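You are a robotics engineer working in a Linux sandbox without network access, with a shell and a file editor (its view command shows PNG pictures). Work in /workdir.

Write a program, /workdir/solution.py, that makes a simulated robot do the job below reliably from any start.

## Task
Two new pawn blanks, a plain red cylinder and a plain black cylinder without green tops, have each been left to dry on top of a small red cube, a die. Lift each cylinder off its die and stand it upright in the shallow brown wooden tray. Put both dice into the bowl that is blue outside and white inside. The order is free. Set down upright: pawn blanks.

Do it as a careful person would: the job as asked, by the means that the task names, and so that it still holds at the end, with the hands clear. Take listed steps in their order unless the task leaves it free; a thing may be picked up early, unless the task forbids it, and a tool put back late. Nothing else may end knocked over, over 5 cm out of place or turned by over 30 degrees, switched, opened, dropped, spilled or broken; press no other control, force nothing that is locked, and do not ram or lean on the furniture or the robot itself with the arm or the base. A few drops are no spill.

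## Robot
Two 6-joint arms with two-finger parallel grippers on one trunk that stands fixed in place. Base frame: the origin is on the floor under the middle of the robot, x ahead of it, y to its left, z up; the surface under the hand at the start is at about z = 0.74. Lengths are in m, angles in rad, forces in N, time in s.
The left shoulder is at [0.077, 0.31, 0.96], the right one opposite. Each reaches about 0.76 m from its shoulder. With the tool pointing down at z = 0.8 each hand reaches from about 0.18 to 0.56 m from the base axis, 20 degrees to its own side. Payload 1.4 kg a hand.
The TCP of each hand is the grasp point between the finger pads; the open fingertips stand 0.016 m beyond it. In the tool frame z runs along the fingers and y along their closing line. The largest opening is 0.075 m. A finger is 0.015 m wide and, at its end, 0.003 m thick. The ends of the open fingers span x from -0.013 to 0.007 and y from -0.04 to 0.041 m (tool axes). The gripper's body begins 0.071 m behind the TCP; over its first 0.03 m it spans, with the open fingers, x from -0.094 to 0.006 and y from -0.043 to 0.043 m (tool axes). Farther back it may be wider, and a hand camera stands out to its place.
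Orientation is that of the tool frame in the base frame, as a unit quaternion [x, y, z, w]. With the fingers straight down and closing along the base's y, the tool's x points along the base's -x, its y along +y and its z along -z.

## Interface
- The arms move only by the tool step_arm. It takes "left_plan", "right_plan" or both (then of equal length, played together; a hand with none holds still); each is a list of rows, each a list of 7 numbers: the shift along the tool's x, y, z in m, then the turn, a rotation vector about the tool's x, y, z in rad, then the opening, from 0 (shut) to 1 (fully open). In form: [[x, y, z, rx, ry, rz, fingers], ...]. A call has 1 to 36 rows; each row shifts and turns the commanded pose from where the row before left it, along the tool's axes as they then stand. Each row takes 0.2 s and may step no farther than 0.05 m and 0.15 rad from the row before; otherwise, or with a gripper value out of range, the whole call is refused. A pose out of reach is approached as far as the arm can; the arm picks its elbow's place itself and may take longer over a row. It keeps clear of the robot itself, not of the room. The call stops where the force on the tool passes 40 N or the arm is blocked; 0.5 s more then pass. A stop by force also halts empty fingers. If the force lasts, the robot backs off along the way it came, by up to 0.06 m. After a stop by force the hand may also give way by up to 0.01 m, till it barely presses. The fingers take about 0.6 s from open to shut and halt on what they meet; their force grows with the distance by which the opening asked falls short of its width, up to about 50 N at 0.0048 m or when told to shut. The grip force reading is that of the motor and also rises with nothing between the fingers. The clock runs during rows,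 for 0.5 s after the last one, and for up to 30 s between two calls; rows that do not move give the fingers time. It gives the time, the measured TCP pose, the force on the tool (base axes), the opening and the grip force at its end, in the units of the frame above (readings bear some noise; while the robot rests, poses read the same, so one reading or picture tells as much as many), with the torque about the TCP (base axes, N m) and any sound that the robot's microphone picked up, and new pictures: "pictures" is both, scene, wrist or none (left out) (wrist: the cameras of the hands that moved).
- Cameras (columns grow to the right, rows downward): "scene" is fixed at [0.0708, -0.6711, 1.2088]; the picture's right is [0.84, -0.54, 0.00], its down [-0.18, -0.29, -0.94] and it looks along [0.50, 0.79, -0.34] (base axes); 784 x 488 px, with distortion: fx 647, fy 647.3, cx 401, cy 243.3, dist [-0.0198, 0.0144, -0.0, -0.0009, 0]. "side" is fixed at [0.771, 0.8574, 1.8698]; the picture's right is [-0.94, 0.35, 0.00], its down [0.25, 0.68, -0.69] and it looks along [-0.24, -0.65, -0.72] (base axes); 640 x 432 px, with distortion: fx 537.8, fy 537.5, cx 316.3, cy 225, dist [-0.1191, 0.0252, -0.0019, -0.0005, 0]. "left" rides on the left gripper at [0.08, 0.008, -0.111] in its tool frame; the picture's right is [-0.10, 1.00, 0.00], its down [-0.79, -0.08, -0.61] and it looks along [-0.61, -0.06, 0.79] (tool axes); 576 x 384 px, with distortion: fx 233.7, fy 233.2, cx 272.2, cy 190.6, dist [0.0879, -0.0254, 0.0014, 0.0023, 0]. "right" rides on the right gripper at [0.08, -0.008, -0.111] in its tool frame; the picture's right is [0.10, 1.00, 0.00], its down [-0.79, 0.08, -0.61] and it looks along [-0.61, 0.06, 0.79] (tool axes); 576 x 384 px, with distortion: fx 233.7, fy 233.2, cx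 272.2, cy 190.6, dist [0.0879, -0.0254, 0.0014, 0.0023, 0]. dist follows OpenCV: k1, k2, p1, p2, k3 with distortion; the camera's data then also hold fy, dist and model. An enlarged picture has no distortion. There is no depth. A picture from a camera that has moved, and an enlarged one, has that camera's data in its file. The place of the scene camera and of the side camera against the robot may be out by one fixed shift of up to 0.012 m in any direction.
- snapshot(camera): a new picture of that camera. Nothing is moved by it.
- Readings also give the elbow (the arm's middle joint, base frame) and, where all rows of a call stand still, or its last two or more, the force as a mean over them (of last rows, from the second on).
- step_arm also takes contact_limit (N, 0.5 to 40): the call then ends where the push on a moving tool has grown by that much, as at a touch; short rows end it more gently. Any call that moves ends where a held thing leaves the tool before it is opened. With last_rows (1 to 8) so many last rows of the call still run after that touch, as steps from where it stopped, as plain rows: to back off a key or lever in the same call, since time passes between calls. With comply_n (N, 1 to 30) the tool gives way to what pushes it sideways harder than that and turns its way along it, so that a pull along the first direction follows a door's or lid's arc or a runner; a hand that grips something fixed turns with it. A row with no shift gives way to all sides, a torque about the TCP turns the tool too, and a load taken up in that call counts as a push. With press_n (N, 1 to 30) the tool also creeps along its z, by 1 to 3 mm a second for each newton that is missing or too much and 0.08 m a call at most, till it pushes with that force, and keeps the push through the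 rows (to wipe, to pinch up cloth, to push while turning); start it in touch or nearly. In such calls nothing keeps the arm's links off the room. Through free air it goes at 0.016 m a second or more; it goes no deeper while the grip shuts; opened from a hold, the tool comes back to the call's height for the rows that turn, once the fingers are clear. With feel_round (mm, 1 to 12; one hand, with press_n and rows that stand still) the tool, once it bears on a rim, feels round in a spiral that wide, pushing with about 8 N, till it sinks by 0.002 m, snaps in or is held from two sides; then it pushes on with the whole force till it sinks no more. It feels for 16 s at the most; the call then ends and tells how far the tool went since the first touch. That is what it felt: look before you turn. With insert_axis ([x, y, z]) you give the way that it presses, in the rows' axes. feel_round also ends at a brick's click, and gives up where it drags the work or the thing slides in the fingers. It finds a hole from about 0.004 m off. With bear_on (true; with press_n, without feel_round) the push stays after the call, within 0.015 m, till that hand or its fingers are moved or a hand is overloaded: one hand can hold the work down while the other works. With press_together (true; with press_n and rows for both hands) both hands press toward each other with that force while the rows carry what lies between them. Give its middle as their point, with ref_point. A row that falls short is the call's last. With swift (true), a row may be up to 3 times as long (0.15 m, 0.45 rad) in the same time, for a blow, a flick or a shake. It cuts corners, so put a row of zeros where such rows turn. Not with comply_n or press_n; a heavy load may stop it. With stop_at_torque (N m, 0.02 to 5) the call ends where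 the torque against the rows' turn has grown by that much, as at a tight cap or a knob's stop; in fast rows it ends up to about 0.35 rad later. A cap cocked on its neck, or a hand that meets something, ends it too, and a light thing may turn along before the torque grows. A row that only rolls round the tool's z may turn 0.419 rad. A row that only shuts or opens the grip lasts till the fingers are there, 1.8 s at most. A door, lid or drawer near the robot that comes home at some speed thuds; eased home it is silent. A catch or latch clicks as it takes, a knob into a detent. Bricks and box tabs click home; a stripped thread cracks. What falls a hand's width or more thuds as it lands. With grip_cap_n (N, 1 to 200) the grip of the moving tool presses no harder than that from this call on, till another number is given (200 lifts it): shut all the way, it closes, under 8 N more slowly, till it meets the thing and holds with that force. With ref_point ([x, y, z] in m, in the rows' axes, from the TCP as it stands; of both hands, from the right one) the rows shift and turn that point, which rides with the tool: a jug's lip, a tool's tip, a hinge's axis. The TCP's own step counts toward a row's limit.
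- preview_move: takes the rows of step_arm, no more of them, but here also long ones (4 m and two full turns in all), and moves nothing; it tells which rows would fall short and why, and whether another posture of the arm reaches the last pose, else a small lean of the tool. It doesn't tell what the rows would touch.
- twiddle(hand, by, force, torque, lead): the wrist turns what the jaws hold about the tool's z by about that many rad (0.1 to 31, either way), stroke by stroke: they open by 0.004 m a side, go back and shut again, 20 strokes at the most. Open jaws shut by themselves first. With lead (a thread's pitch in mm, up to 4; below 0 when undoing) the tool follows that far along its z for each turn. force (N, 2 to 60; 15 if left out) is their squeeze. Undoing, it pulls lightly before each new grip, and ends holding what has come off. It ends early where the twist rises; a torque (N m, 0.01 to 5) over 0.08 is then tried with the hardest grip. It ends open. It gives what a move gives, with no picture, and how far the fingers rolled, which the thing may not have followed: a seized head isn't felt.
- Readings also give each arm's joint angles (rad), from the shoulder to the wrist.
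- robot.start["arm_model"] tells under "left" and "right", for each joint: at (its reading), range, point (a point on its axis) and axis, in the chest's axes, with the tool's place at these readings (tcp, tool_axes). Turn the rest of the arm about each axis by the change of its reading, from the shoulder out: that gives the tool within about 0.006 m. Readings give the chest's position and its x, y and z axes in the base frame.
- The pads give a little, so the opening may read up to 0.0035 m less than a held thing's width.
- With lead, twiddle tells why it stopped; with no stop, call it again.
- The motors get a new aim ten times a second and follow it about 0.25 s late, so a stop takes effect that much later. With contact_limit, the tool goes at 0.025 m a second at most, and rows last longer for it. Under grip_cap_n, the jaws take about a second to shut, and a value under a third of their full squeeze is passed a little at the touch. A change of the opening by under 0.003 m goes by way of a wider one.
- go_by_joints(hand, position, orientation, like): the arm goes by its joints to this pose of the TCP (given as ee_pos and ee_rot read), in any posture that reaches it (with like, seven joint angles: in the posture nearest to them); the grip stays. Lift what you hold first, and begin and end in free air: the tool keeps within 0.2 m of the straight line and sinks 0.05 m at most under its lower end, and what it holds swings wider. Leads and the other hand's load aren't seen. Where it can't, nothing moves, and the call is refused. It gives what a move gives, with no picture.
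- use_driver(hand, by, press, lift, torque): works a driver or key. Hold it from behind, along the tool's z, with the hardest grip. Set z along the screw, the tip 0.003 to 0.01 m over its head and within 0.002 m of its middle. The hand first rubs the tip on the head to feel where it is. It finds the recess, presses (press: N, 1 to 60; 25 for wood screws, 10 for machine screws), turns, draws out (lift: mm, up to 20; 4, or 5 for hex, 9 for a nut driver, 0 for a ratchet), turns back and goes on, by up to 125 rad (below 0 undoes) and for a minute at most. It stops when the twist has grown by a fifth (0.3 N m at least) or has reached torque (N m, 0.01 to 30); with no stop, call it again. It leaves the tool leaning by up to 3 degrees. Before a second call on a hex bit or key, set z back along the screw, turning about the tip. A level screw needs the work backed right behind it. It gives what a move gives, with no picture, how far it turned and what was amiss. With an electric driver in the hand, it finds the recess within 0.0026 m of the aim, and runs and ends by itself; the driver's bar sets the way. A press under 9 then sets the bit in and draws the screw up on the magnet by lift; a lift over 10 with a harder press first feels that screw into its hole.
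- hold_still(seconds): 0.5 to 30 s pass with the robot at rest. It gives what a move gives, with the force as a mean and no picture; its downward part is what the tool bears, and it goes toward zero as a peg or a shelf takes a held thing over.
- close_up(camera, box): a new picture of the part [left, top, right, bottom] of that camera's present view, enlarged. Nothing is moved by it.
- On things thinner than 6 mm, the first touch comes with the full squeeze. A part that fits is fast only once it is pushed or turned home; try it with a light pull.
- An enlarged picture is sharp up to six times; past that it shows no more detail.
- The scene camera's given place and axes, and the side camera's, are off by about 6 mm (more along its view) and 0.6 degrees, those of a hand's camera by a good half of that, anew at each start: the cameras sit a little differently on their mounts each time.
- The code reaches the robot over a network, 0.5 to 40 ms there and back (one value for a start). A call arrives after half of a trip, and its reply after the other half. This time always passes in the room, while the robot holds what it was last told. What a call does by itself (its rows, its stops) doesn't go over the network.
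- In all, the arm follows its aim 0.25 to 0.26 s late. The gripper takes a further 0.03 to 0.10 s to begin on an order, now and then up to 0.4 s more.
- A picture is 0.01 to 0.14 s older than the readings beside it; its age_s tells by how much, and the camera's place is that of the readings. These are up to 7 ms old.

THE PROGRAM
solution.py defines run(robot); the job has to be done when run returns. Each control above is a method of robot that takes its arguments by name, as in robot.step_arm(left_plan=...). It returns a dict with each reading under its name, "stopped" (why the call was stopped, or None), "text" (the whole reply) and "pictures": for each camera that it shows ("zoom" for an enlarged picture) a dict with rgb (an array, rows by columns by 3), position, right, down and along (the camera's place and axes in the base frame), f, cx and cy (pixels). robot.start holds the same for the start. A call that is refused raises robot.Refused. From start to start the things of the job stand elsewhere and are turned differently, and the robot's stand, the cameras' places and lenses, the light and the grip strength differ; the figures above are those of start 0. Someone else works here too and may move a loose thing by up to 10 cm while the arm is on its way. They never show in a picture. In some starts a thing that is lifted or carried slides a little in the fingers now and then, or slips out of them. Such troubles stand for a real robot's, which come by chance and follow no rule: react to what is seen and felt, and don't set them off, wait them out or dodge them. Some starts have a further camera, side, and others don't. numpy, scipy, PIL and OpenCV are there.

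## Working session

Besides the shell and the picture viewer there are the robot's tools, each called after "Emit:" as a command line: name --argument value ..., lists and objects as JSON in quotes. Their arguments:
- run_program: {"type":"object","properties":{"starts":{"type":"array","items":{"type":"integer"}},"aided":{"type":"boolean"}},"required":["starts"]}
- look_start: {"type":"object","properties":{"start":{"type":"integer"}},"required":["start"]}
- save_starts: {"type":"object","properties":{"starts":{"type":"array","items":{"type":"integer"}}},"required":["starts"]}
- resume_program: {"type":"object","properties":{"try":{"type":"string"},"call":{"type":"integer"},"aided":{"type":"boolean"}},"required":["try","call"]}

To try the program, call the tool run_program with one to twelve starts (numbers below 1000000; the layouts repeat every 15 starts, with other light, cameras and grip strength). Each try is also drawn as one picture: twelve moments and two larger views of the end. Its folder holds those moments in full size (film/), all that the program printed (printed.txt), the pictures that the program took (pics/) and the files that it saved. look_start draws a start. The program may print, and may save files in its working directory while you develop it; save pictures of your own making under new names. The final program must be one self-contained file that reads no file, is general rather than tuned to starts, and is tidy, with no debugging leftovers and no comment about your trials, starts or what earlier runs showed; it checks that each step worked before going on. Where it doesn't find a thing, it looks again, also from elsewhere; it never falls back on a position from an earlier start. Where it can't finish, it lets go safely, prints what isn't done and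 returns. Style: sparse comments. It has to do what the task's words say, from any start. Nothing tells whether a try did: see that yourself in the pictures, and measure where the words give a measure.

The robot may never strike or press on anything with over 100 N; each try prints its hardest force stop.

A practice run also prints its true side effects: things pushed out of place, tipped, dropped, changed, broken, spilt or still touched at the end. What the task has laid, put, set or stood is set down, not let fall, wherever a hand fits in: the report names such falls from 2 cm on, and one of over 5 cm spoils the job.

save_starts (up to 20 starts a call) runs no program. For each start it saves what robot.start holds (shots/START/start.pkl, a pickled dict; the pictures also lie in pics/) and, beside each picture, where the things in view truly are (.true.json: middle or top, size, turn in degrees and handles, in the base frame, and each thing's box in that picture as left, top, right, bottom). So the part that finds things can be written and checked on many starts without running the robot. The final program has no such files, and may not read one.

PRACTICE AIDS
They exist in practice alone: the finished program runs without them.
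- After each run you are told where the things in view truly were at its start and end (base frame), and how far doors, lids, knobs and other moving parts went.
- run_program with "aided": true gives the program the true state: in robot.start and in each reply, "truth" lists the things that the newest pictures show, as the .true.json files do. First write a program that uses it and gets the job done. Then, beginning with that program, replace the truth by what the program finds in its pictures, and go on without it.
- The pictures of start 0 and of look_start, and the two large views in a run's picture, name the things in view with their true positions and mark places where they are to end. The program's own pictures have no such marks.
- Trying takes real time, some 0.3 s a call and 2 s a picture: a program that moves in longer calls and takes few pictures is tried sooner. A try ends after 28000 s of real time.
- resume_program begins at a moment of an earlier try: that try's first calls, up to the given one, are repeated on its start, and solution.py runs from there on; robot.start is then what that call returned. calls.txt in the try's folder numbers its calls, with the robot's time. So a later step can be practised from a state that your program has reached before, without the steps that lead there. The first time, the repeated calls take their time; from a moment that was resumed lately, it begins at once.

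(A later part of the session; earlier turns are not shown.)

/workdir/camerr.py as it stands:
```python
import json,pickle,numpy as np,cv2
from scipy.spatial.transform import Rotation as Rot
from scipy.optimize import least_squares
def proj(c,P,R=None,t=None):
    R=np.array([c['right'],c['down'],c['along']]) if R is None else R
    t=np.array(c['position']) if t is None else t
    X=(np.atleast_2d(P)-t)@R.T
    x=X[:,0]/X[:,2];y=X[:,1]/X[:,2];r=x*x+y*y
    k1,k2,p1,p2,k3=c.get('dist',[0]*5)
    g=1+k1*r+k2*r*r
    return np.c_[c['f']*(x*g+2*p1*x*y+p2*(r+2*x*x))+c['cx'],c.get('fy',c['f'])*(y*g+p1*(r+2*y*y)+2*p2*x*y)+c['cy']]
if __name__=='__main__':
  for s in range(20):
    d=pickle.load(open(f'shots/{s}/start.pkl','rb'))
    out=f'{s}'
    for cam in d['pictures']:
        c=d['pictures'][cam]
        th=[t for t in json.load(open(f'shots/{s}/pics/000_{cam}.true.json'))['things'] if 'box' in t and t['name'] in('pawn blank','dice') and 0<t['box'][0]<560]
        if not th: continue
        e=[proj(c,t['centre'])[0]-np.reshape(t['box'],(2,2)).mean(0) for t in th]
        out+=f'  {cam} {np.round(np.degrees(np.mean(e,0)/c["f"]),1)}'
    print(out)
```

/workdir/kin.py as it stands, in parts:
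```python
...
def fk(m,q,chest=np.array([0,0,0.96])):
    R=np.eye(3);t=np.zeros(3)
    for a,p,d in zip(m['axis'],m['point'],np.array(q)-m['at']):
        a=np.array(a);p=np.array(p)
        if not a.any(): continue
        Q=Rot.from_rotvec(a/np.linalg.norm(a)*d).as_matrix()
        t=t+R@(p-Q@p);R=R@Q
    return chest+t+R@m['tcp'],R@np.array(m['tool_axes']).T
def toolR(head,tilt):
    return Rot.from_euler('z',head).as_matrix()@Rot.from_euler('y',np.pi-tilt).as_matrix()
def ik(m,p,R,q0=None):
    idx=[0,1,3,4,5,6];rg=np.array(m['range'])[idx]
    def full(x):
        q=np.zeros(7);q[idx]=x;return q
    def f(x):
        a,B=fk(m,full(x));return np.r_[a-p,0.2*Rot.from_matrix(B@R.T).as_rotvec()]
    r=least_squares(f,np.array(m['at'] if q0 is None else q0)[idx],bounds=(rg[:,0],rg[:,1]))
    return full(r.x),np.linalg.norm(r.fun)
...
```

```bash
cd /workdir && python3 -c "
from PIL import Image
import numpy as np
f=['001_left','005_left','006_zoom','063_zoom','066_left','067_zoom']
ims=[np.array(Image.open(f'runs/002_start0/pics/{x}.png').convert('RGB')) for x in f]
Image.fromarray(np.vstack([np.hstack(ims[:3]),np.hstack(ims[3:])])).save('v/a.png')
"
cat > an1.py <<'E'
import pickle,re,numpy as np
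from kin import *
np.set_printoptions(precision=1,suppress=True,linewidth=160)
L=[x for x in pickle.load(open('runs/002_start0/log.pkl','rb')) if x[0]!='zoom']
m=pickle.load(open('shots/0/start.pkl','rb'))['arm_model']['left']
cm=[np.array(re.search(r'cmd \[(.*?)\]',l).group(1).split(),float) for l in open('runs/002_start0/printed.txt') if ' cmd [' in l]
R=toolR(np.arctan2(.05-.3,.43-.06),np.radians(35))
for (tag,o),c in list(zip(L,cm))[::2]:
    q=np.array(o['left_joint angles'])
    p,Rm=fk(m,q)
    qc,e=ik(m,c,R,q)
    print(tag,'fk err',(p-o['left_ee_pos'])*1e3,'q-qc mrad',((q-qc)*1e3)[[0,1,3,4,5,6]])
for tag,o in pickle.load(open('runs/002_start0/log.pkl','rb')):
    if 'truth' in o and o.get('pictures'): print(tag,list(o['pictures']),[(t['name'],t.get('box')) for t in o['truth']][:4], [k for k in o if 'left' not in k and 'right' not in k])
E
python3 an1.py
```

```text
hi fk err [0.2 0.5 0.5] q-qc mrad [-1.2 -6.2 -3.3 15.6 -3.7 -0. ]
zero fk err [0.2 0.5 0.1] q-qc mrad [-1.2 -4.2 -3.3 11.6 -3.7 -0. ]
pre fk err [-0.3 -0.1 -0.4] q-qc mrad [  0.8 -15.3  -5.6  13.9  -3.7   2. ]
small01 fk err [ 0.  -0.4  0.4] q-qc mrad [  2.1 -11.1   4.7   9.5  -1.2   5.5]
small01 fk err [-0.1  0.  -0.3] q-qc mrad [  2.3 -10.    5.1   4.9   0.2   5. ]
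small0-1 fk err [0.1 0.1 0.4] q-qc mrad [-1.9 -4.1 -7.3  9.5 -2.2  1.5]
small0-1 fk err [0.1 0.2 0.1] q-qc mrad [ -4.2   3.7 -11.6  11.9  -3.7  -2. ]
small0-1 fk err [0.2 0.2 0.2] q-qc mrad [-5.6 11.5 -9.8 11.3 -6.2 -5.6]
small0-1 fk err [-0.3 -0.3 -0.4] q-qc mrad [ -6.   18.3 -12.9  12.6  -8.8  -7.2]
small01 fk err [ 0.1  0.4 -0.3] q-qc mrad [-3.6 10.5 -0.8  8.3 -6.2 -3.6]
small01 fk err [ 0.2 -0.2  0.5] q-qc mrad [-2.2  2.7  6.4  3.9 -4.7 -2. ]
small11 fk err [0.7 0.1 0.2] q-qc mrad [ 0.2  8.  -1.8  6.9 -1.   3.2]
small11 fk err [ 0.3  0.2 -0.2] q-qc mrad [ 3.7 13.2 -8.9  9.7  2.7  7.6]
small1-1 fk err [0.6 0.  0.2] q-qc mrad [-1.8  8.  -1.8  6.9 -1.   2.2]
small1-1 fk err [-0.1  0.2 -0.2] q-qc mrad [-4.2  2.7  4.4  4.9 -4.7 -3. ]
small1-1 fk err [0.3 0.2 0.1] q-qc mrad [-5.6 -2.6  5.8  1.9 -7.4 -7.3]
small1-1 fk err [0.2 0.  0.2] q-qc mrad [ -8.   -7.    0.2   2.8 -11.   -8.5]
small11 fk err [ 0.1 -0.2  0.1] q-qc mrad [-1.6 -1.6 -8.2  5.9 -7.4 -3.3]
small11 fk err [ 0.   0.2 -0.2] q-qc mrad [  0.8   3.7 -12.6   8.9  -4.7  -0. ]
small21 fk err [0.1 0.1 0. ] q-qc mrad [ 0.8  9.2 -8.3  0.1 -4.7 -0. ]
small21 fk err [ 0.7  0.4 -0.3] q-qc mrad [-1.2 15.6 -3.8 -0.7 -4.7 -0. ]
small2-1 fk err [ 0.6  0.4 -0.2] q-qc mrad [-1.2  9.2 -8.3 10.1 -4.7 -0. ]
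small2-1 fk err [0.4 0.1 0.2] q-qc mrad [ -1.2   2.7 -12.6  15.9  -4.7  -0. ]
small2-1 fk err [-0.2  0.7 -0.2] q-qc mrad [ -1.2  -2.8 -11.7  12.7  -4.7  -0. ]
small2-1 fk err [-0.   0.6 -0.3] q-qc mrad [ -1.2  -7.5 -13.8  16.4  -4.7  -0. ]
small21 fk err [0.6 0.2 0.4] q-qc mrad [-1.2 -2.8 -8.7  5.7 -4.7 -0. ]
small21 fk err [0.2 0.5 0.1] q-qc mrad [-1.2  3.7 -4.6  1.9 -4.7 -0. ]
open fk err [-0.   0.2  0.1] q-qc mrad [-1.2  3.7 -4.6  1.9 -3.7 -0. ]
hi ['scene', 'left'] [('pawn blank', None), ('piece tray', None), ('pawn blank', None), ('dice', None)] ['stopped', 'text', 't', 'chest position', 'chest axes', 'truth', 'pictures']
pre ['left'] [('pawn blank', None), ('piece tray', None), ('pawn blank', None), ('dice', None)] ['stopped', 'text', 't', 'chest position', 'chest axes', 'truth', 'pictures']
zoom ['zoom'] [('pawn blank', None), ('piece tray', None), ('pawn blank', None), ('dice', None)] ['stopped', 'text', '3.02 times; it has an f, cx and cy of its own', 'truth', 'pictures']
shut ['left'] [('pawn blank', None), ('piece tray', None), ('pawn blank', None), ('dice', None)] ['stopped', 'text', 't', 'chest position', 'chest axes', 'truth', 'pictures']
zoom ['zoom'] [('pawn blank', None), ('piece tray', None), ('pawn blank', None), ('dice', None)] ['stopped', 'text', '6.02 times; it has an f, cx and cy of its own', 'truth', 'pictures']
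at ['scene', 'left'] [('pawn blank', None), ('piece tray', None), ('pawn blank', None), ('dice', None)] ['stopped', 'text', 't', 'chest position', 'chest axes', 'truth', 'pictures']
zoom ['zoom'] [('pawn blank', None), ('piece tray', None), ('pawn blank', None), ('dice', None)] ['stopped', 'text', '3.02 times; it has an f, cx and cy of its own', 'truth', 'pictures']
zoom ['zoom'] [('pawn blank', None), ('piece tray', None), ('pawn blank', None), ('dice', None)] ['stopped', 'text', '4.88 times; it has an f, cx and cy of its own', 'truth', 'pictures']
```

View /workdir/v/a.png

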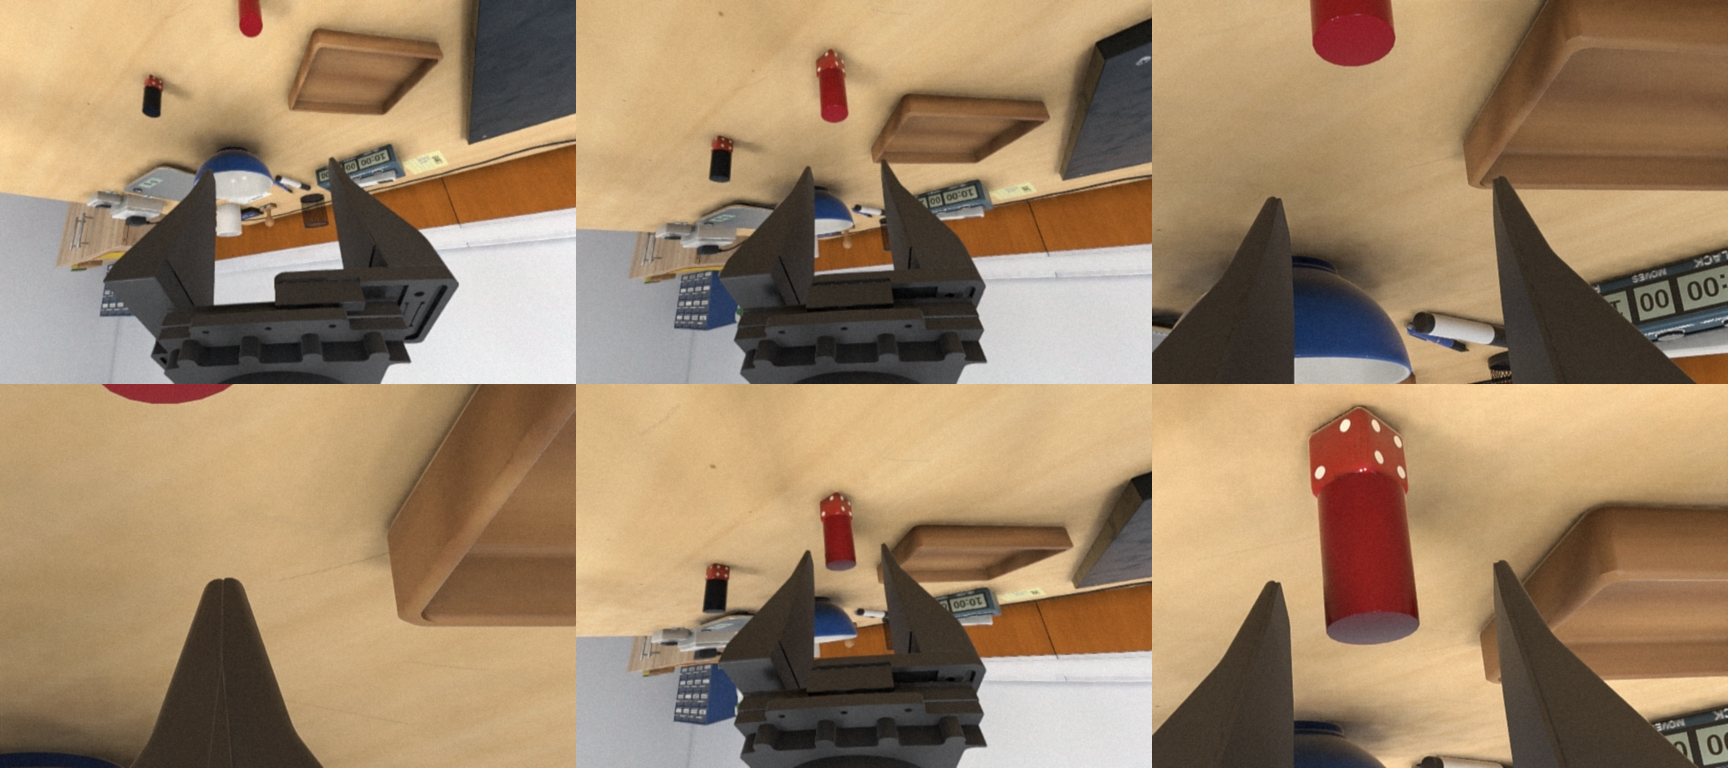

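View /workdir/runs/002_start0/pics/066_scene.png

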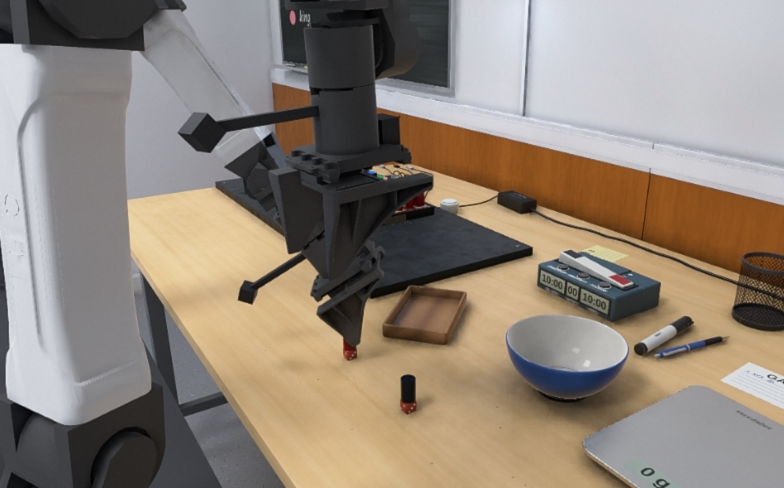

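```bash
cd /workdir && cat > solution.py <<'E'
import numpy as np, pickle
def run(robot):
    L=[]
    L.append(robot.close_up(camera='scene',box=[100,40,400,226]))
    for h in('left','right'):
        L.append(robot.close_up(camera=h,box=[192,110,384,238]))
    for g in (0.6,0.24,0):
        L.append(robot.step_arm(left_plan=[[0]*6+[g]]*4,right_plan=[[0]*6+[g]]*4,pictures='wrist'))
    r=robot.step_arm(right_plan=[[0,0,0,0,0,0.13,1]]*12+[[0]*6+[1]]*2)
    L.append(r)
    L.append(robot.close_up(camera='scene',box=[100,40,400,226]))
    pickle.dump(L,open('log.pkl','wb'))
E
```

```text
(no output)
```

Emit:
run_program --starts '[14]'

```text
start 14: the program ran to its end; ended at 8 s after 8 calls; force stops 0; side effects: none; picture: runs/003_start14/film.png
truly, at the start (base frame, m): pawn blank middle [0.43, 0.05, 0.771], turned -90.0 degrees; piece tray top [0.535, 0.054, 0.745], turned 106.0 degrees; pawn blank middle [0.43, -0.1, 0.771], turned -90.0 degrees; dice middle [0.43, 0.05, 0.748], turned -90.0 degrees; bowl middle [0.562, -0.158, 0.774], turned 64.0 degrees; dice middle [0.43, -0.1, 0.748], turned -90.0 degrees; piece tray middle [0.535, 0.054, 0.751], turned 106.0 degrees; chess rook middle [0.655, 0.498, 0.795], turned -91.0 degrees; chess pawn middle [0.654, 0.529, 0.793], turned -98.0 degrees; kitchen scale tare button middle [0.559, -0.41, 0.759], slid to -0.0 (shut 0.0, open 0.002)
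truly, at the end (base frame, m): pawn blank middle [0.43, 0.05, 0.771], turned -90.0 degrees; piece tray top [0.535, 0.054, 0.745], turned 106.0 degrees; pawn blank middle [0.43, -0.1, 0.771], turned -90.0 degrees; dice middle [0.43, 0.05, 0.748], turned -90.0 degrees; bowl middle [0.562, -0.158, 0.774], turned 64.0 degrees; dice middle [0.43, -0.1, 0.748], turned -90.0 degrees; piece tray middle [0.535, 0.054, 0.751], turned 106.0 degrees; chess rook middle [0.655, 0.498, 0.795], turned -91.0 degrees; chess pawn middle [0.654, 0.529, 0.793], turned -98.0 degrees; kitchen scale tare button middle [0.559, -0.41, 0.759], slid to -0.0 (shut 0.0, open 0.002)
truly, parts that move: kitchen scale tare button slides from 0 (shut) to 2 (open) mm: -0 at the start, -0 to -0 on the way, -0 at the end
```

```bash
cd /workdir && cat > an2.py <<'E'
import pickle,numpy as np,cv2
from PIL import Image
from camerr import proj
from scipy.spatial.transform import Rotation as Rot
L=pickle.load(open('runs/003_start14/log.pkl','rb'));d=pickle.load(open('shots/14/start.pkl','rb'))
out=[]
for z,o,ax in((L[0],d,0),(L[-1],L[-2],1)):
    c=z['pictures']['zoom'];im=c['rgb'].copy();im=(255*(im/255.)**0.6).astype(np.uint8)
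    p=np.array(o['right_ee_pos']);R=Rot.from_quat(o['right_ee_rot']).as_matrix()
    for a in np.arange(-.12,.121,.02):
        for b in np.arange(-.2,.041,.02):
            X=np.zeros(3);X[ax]=a;X[2]=b
            u=proj(c,p+R@X)[0]
            cv2.circle(im,(int(u[0]),int(u[1])),3 if abs(a)+abs(b)<1e-6 else 1,(255,0,0),-1)
    out.append(im)
Image.fromarray(np.hstack(out)).save('v/a.png')
E
python3 an2.py
```

```text
(no output)
```

View /workdir/v/a.png

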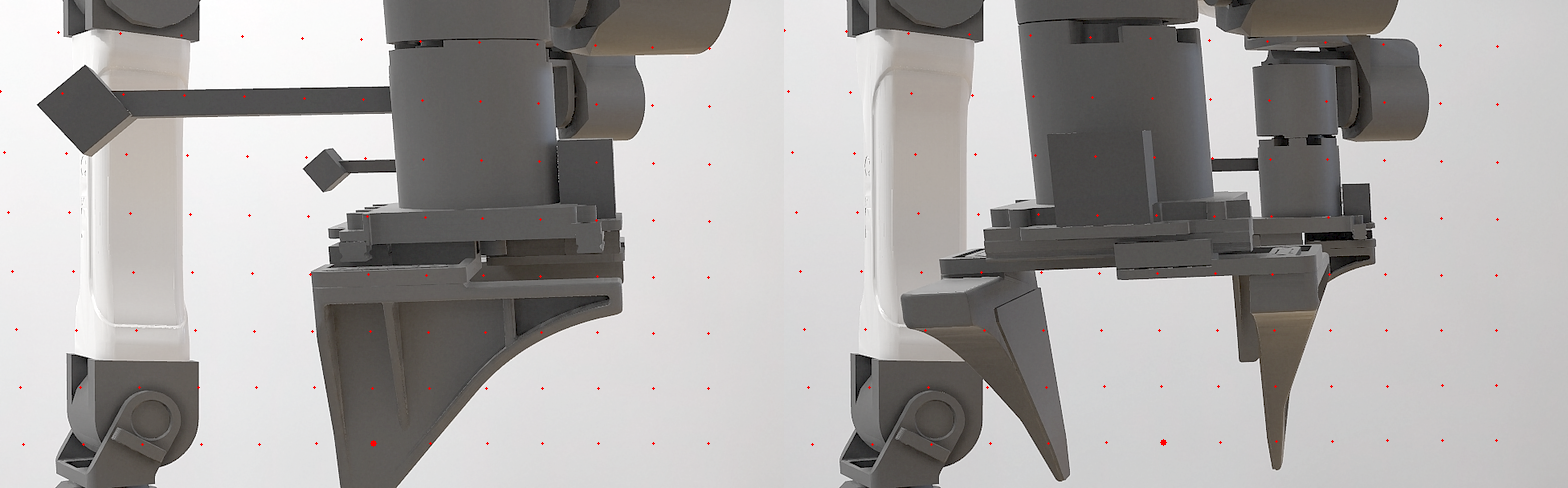

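```bash
mkdir -p /workdir/parts && cd /workdir && cat > parts/a_head.py <<'E'
"""Stand two pawn blanks in the tray and put the dice they stood on into the bowl."""
import cv2
import numpy as np
from scipy.spatial.transform import Rotation

TABLE = 0.74
UP = np.array([0.0, 0.0, 1.0])
DEG = np.pi / 180
FULL_OPENING = 0.075


def turn(vector):
    return Rotation.from_rotvec(vector).as_matrix()


def turn_of(matrix):
    return Rotation.from_matrix(matrix).as_rotvec()


def wrap(angle, period=2 * np.pi):
    return (angle + period / 2) % period - period / 2


def about(axis, angle):
    c, s = np.cos(angle), np.sin(angle)
    i, j = (axis + 1) % 3, (axis + 2) % 3
    m = np.eye(3)
    m[i, i], m[i, j], m[j, i], m[j, j] = c, -s, s, c
    return m


def tool_axes(heading, tilt):
    """Fingers closing level, and leaning by tilt from straight down toward heading."""
    return about(2, heading) @ about(1, np.pi - tilt)


def level(heading):
    return np.array([np.cos(heading), np.sin(heading), 0.0])

E
cat > parts/b_arm.py <<'E'

class Linkage:
    """Closed-form kinematics; joints are yaw, three pitches, side swing and roll."""

    def __init__(self, model, chest):
        base, shoulder, _, elbow, wrist, swing, _ = np.array(model["point"]) + chest
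        x, _, z = np.array(model["tool_axes"])
        tcp = model["tcp"] + chest
        out = np.array(model["axis"][5])
        knuckle = swing + out * (out @ (wrist - swing))
        self.base = np.array([base[0], base[1], shoulder[2]])
        self.inset = np.linalg.norm(shoulder - self.base)
        self.upper = np.linalg.norm(elbow - shoulder)
        self.fore = np.linalg.norm(wrist - elbow)
        self.neck = np.linalg.norm(knuckle - wrist)
        self.hand = np.array([x @ (tcp - knuckle), 0.0, z @ (tcp - knuckle)])

    def pose(self, q):
        pitch = np.cumsum(q[1:4])
        links = np.array([self.upper, self.fore, self.neck])
        plane = about(2, q[0])
        axes = plane @ about(1, pitch[2]) @ about(0, q[4]) @ about(2, q[5])
        knuckle = plane @ [self.inset + links @ np.sin(pitch), 0.0, links @ np.cos(pitch)]
        return self.base + knuckle + axes @ self.hand, axes

    def solve(self, position, axes):
        """The joints, and how much length the stretched arm has to spare."""
        knuckle = position - axes @ self.hand - self.base
        yaw = np.arctan2(knuckle[1], knuckle[0])
        m = about(2, -yaw) @ axes
        pitch = np.arctan2(m[0, 2], m[2, 2]) % (2 * np.pi)
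        out = np.hypot(*knuckle[:2]) - self.inset - self.neck * np.sin(pitch)
        up = knuckle[2] - self.neck * np.cos(pitch)
        span = np.hypot(out, up)
        bend = np.arccos(np.clip((span**2 - self.upper**2 - self.fore**2) / (2 * self.upper * self.fore), -1, 1))
        lift = np.arctan2(out, up) - np.arctan2(self.fore * np.sin(bend), self.upper + self.fore * np.cos(bend))
        q = np.array([yaw, lift, bend, pitch - lift - bend, -np.arcsin(m[1, 2]), np.arctan2(m[1, 0], m[1, 1])])
        return q, self.upper + self.fore - span

    def spare(self, position, axes):
        q, spare = self.solve(position, axes)
        allowed = abs(q[0]) < 1.5 and q[1] > -0.9 and q[2] < 2.5 and -1.2 < q[3] < 1.7
        return spare if allowed and abs(q[4]) < 1.3 and abs(q[5]) < 1.95 else -1.0

    def bearing(self, position):
        return np.arctan2(position[1] - self.base[1], position[0] - self.base[0])


class Arm:
    """Moves one arm in the world frame; error is the shift and turn of the true tool from its reading."""

    PLAY = np.array([0.004, 0.012, 0.008, 0.007, 0.005, 0.006])

    def __init__(self, robot, side):
        self.robot, self.side = robot, side
        self.links = Linkage(robot.start["arm_model"][side], np.array(robot.start["chest position"]))
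        self.error = np.zeros(6)
        self.opening = FULL_OPENING
        self.read(robot.start)
        self.resync()

    def read(self, reply):
        self.reading = np.array(reply[self.side + "_ee_pos"]), Rotation.from_quat(reply[self.side + "_ee_rot"]).as_matrix()
        self.joints = self.links.solve(*self.reading)[0]
        self.width = reply[self.side + "_gripper_width"]
        self.stopped = reply["stopped"]

    def resync(self):
        self.command = self.reading
        self.slack, self.bias = np.zeros(6), np.zeros(6)

    @property
    def pose(self):
        return self.reading[0] + self.error[:3], turn(self.error[3:]) @ self.reading[1]

    def as_read(self, position, axes):
        return position - self.error[:3], turn(-self.error[3:]) @ axes

    def spare(self, position, axes):
        return self.links.spare(*self.as_read(position, axes))

    def play(self, rows, **options):
        for first in range(0, len(rows), 36):
            plan = [[float(v) for v in row] for row in rows[first:first + 36]]
            self.read(self.robot.step_arm(**{self.side + "_plan": plan}, **options))
            if self.stopped:
                self.resync()
                return False
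        lag = self.links.solve(*self.command)[0] - self.joints
        self.slack = np.clip(lag - self.bias, -self.PLAY, self.PLAY)
        self.bias = lag - self.slack
        if np.linalg.norm(self.command[0] - self.reading[0]) > 0.03:
            self.resync()
        return True

    def move(self, *poses, pace=0.03, opening=None):
        """Straight lines through the poses; the last is overshot by what joint friction will hold back."""
        if opening is not None:
            self.opening = opening
        poses = [self.as_read(*pose) for pose in poses]
        goal = self.links.solve(*poses[-1])[0]
        before = self.links.solve(*poses[-2])[0] if len(poses) > 1 else self.joints
        if np.abs(goal - self.joints).max() > 0.15:
            self.bias *= 0.3
        slack = np.where(np.abs(goal - before) > 0.0015, np.sign(goal - before) * self.PLAY, self.slack)
        poses[-1] = self.links.pose(goal + self.bias + slack)
        rows = []
        for position, axes in poses:
            here, now = self.command
            shift, spin = position - here, turn_of(now.T @ axes)
            count = int(max(np.linalg.norm(shift) / pace, np.linalg.norm(spin) / min(0.14, 5 * pace))) + 1
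            for _ in range(count):
                rows.append([*(now.T @ shift / count), *(spin / count), self.opening / FULL_OPENING])
                now = now @ turn(spin / count)
            self.command = position, axes
        return self.play(rows)

    def settle(self, position, axes, within=0.0012, tries=5, pace=0.008):
        for _ in range(tries):
            if np.linalg.norm(self.pose[0] - position) < within:
                return True
            if not self.move((position, axes), pace=pace):
                return False
        return np.linalg.norm(self.pose[0] - position) < within

    def fingers(self, *openings, **options):
        self.opening = openings[-1]
        return self.play([[0] * 6 + [opening / FULL_OPENING] for opening in openings], **options)

E
cat > parts/x_aided1.py <<'E'
import pickle
np.set_printoptions(precision=4,suppress=True,linewidth=160)
LOG=[]
def projc(c,P):
    R=np.array([c['right'],c['down'],c['along']]);X=R@(P-c['position'])
    x=X[:2]/X[2];r=x@x;k=c.get('dist',[0,0]);x=x*(1+k[0]*r+k[1]*r*r)
    return x*c['f']+[c['cx'],c['cy']]
def run(robot):
    T={}
    def upd(o):
        for n in {t['name'] for t in o['truth']}:
            T[n]=[t for t in o['truth'] if t['name']==n]
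    upd(robot.start);T0=dict(T)
    arms={s:Arm(robot,s) for s in('left','right')}
    def shot(A,tag,P=None,zoom=3,cam=None):
        o=robot.snapshot(camera=cam or A.side);c=o['pictures'][cam or A.side]
        e=dict(tag=tag,side=A.side,pic=c,read=A.reading,width=A.width,truth=o['truth'],q=A.joints)
        if P is not None:
            u=projc(c,np.array(P));h=np.array([288,192])/zoom;u=np.clip(u,h,[576,384]-h)
            z=robot.close_up(camera=A.side,box=[int(v) for v in(*(u-h),*(u+h))]);e['zoom']=z['pictures']['zoom']
        LOG.append(e);return o
    def say(A,tag,p):print(tag,A.side,'err mm',(A.pose[0]-p)*1e3,'w',A.width,'bias',(A.bias*1e3).round(),A.stopped)
    def park(A):
        sg=1 if A.side=='left' else -1
        A.move((np.array([.3,sg*.46,1.0]),tool_axes(sg*.3,0.05)),pace=.045,opening=.075)
    def survey(A):
        sg=1 if A.side=='left' else -1
        A.move((np.array([.39,sg*.06,1.03]),tool_axes(-sg*.15,12*DEG)),pace=.04,opening=.075);shot(A,'survey')
    for A in arms.values():shot(A,'tips',A.pose[0]+A.pose[1]@[0,0,.012])
    L,R=arms['left'],arms['right']
    park(R);survey(L)
    tray=[t for t in T0['piece tray'] if 'top' in t][0];tc=np.array(tray['top']);ty=tray['yaw']*DEG
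    cyls=sorted([np.array(t['centre']) for t in T0['pawn blank']],key=lambda p:-p[1])
    spots=sorted([tc+s*.03*level(ty) for s in(1,-1)],key=lambda p:-np.linalg.norm((p-L.links.base)[:2]))
    def tilt_for(A,pts,heads=None):
        for t in range(28,50):
            if all(A.spare(p,tool_axes(A.links.bearing(p) if heads is None else heads,t*DEG))>.006 for p in pts):break
        return t*DEG
    for c,s in zip(cyls,spots):
        A=L;t=tilt_for(A,[c,s+[0,0,.03]]);print('tilt',t/DEG)
        Rp=tool_axes(A.links.bearing(c),t)
        p=c-Rp@[0,0,.004];p[2]=.7605-(Rp@[.006,0,.016])[2]
        A.move((p+[0,0,.12],Rp),(p+[0,0,.05],Rp),opening=.05);say(A,'hover',p+[0,0,.05]);shot(A,'cyl_hover',c-[0,0,.008],2.5)
        A.move((p+[0,0,.004],Rp),pace=.012);say(A,'near',p+[0,0,.004])
        for i in range(4):
            if np.linalg.norm(A.pose[0]-p)<.0012:break
            A.move((p,Rp));say(A,'  servo',p)
        shot(A,'cyl_at',c-[0,0,.008],2.5)
        A.fingers(.035,.026,.02);A.fingers(0);say(A,'shut',p)
        A.move((p+[0,0,.045],Rp),pace=.015);say(A,'lift',p+[0,0,.045]);shot(A,'cyl_held',A.pose[0]-[0,0,.006],3)
        Rs=tool_axes(A.links.bearing(s),t);q=s+Rs@Rp.T@(p-c)+[0,0,.0145]
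        A.move((p+[0,0,.08],Rp),(q+[0,0,.08]-.02*level(A.links.bearing(s)),Rs),(q+[0,0,.045],Rs),pace=.025);say(A,'over',q+[0,0,.045])
        shot(A,'tray_hover',tc,1.4)
        A.move((q+[0,0,.008],Rs),pace=.01);say(A,'low',q+[0,0,.008]);shot(A,'tray_low',A.pose[0]-[0,0,.006],3)
        for dz in(.004,.001,-.002,-.005):
            A.move((q+[0,0,dz],Rs));say(A,f'  down {dz}',q+[0,0,dz])
        A.fingers(.02,.026,.034,.034);say(A,'open',q)
        A.move((q+[0,0,.05]-.01*level(A.links.bearing(s)),Rs),pace=.012);shot(A,'placed',s+[0,0,.0145],2.5)
        A.move((q+[0,0,.11]-.04*level(A.links.bearing(s)),Rs))
    park(L);survey(R);A=R
    bc=np.array(T0['bowl'][0]['centre'])
    for c,off in zip(cyls,(.012,-.012)):
        c=c.copy();c[2]=.748
        h=A.links.bearing(c);face=h-wrap(h,np.pi/2);h=face+np.clip(h-face,-15*DEG,15*DEG)
        t=tilt_for(A,[c+[0,0,.02]],h);print('tilt',t/DEG,'head',h/DEG);Rp=tool_axes(h,t)
        p=c-Rp@[0,0,.010];p[2]=.7425-(Rp@[.006,0,.016])[2]
        A.move((p+[0,0,.13]-.03*level(h),Rp),(p+[0,0,.045],Rp),opening=.05);say(A,'hover',p+[0,0,.045]);shot(A,'die_hover',c,3)
        A.move((p+[0,0,.004],Rp),pace=.012);say(A,'near',p+[0,0,.004])
        for i in range(4):
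            if np.linalg.norm(A.pose[0]-p)<.0012:break
            A.move((p,Rp));say(A,'  servo',p)
        shot(A,'die_at',c,3)
        A.fingers(.035,.026,.02);A.fingers(0);say(A,'shut',p)
        A.move((p+[0,0,.045],Rp),pace=.015);say(A,'lift',p+[0,0,.045]);shot(A,'die_held',A.pose[0]-[0,0,.006],3)
        h=A.links.bearing(bc);s=bc+off*level(h);s[2]=.751+.008+.005
        t=tilt_for(A,[s+[0,0,.02]]);Rs=tool_axes(h,t);q=s+Rs@Rp.T@(p-c);print('tilt',t/DEG)
        A.move((p+[0,0,.11]-.02*level(h),Rp),(q+[0,0,.1]-.05*level(h),Rs),pace=.025);say(A,'over',q+[0,0,.1]-.05*level(h))
        shot(A,'bowl_hover',bc,1.4)
        A.move((q+[0,0,.04]-.01*level(h),Rs),(q,Rs),pace=.012);say(A,'low',q);shot(A,'bowl_low')
        A.fingers(.02,.028,.028);say(A,'open',q)
        A.move((q+[0,0,.04]-.01*level(h),Rs),(q+[0,0,.12]-.05*level(h),Rs),pace=.02);shot(A,'bowl_after')
    survey(R)
    shot(R,'end',cam='scene')
    pickle.dump(LOG,open('log.pkl','wb'))
E
cat parts/a_head.py parts/b_arm.py parts/x_aided1.py > solution.py
python3 - <<'E'
import pickle,numpy as np
import solution as S
for s in (0,1,5):
  d=pickle.load(open(f'shots/{s}/start.pkl','rb'))
  class R: start=d
  for side in('left','right'):
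    A=S.Arm(R,side);print({k:np.round(v,4) for k,v in vars(A.links).items()},A.joints,d[side+'_joint angles'],A.links.pose(A.joints)[0]-A.reading[0],np.abs(A.links.pose(A.joints)[1]-A.reading[1]).max())
E
```

```text
{'base': array([0.06  , 0.3002, 0.9601]), 'inset': np.float64(0.02), 'upper': np.float64(0.264), 'fore': np.float64(0.2522), 'neck': np.float64(0.0741), 'hand': array([0.044 , 0.    , 0.1663])} [ 0.5225  0.0875  1.4322  1.6186 -0.0097  0.5205] [-0.522, 0.087, 0.0, 1.672, 1.377, 1.581, -0.52] [0. 0. 0.] 3.3306690738754696e-16
{'base': array([ 0.06  , -0.2998,  0.9601]), 'inset': np.float64(0.02), 'upper': np.float64(0.264), 'fore': np.float64(0.2523), 'neck': np.float64(0.0741), 'hand': array([0.044 , 0.    , 0.1662])} [ 0.4634  0.1383  1.3633  1.6409 -0.0072  0.4614] [0.464, 0.14, 0.0, 1.602, 1.401, 1.566, 0.463] [ 0.  0. -0.] 2.220446049250313e-16
{'base': array([0.06  , 0.2999, 0.96  ]), 'inset': np.float64(0.02), 'upper': np.float64(0.264), 'fore': np.float64(0.2524), 'neck': np.float64(0.0741), 'hand': array([0.044 , 0.    , 0.1663])} [ 0.6455  0.0754  1.3266  1.7328 -0.0124  0.6436] [-0.644, 0.077, 0.0, 1.566, 1.494, 1.583, -0.644] [0. 0. 0.] 4.2674197509029455e-16
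{'base': array([ 0.06  , -0.3001,  0.96  ]), 'inset': np.float64(0.02), 'upper': np.float64(0.264), 'fore': np.float64(0.2522), 'neck': np.float64(0.074), 'hand': array([0.044 , 0.    , 0.1663])} [0.762  0.2782 1.1892 1.6698 0.007  0.758 ] [0.761, 0.279, 0.0, 1.428, 1.431, 1.576, 0.757] [ 0.  0. -0.] 1.1882855810441129e-16
{'base': array([0.0599, 0.3001, 0.96  ]), 'inset': np.float64(0.02), 'upper': np.float64(0.264), 'fore': np.float64(0.2522), 'neck': np.float64(0.074), 'hand': array([0.044 , 0.    , 0.1663])} [-0.4896  0.1792  1.3108  1.6461  0.0061 -0.4856] [0.489, 0.178, 0.0, 1.552, 1.407, 1.564, 0.485] [0. 0. 0.] 2.220446049250313e-16
{'base': array([ 0.0599, -0.2999,  0.96  ]), 'inset': np.float64(0.02), 'upper': np.float64(0.264), 'fore': np.float64(0.2523), 'neck': np.float64(0.074), 'hand': array([0.044 , 0.    , 0.1663])} [ 0.4717  0.168   1.2066  1.7723 -0.0072  0.4657] [0.471, 0.169, 0.0, 1.445, 1.532, 1.564, 0.466] [0. 0. 0.] 3.382710778154774e-16
```

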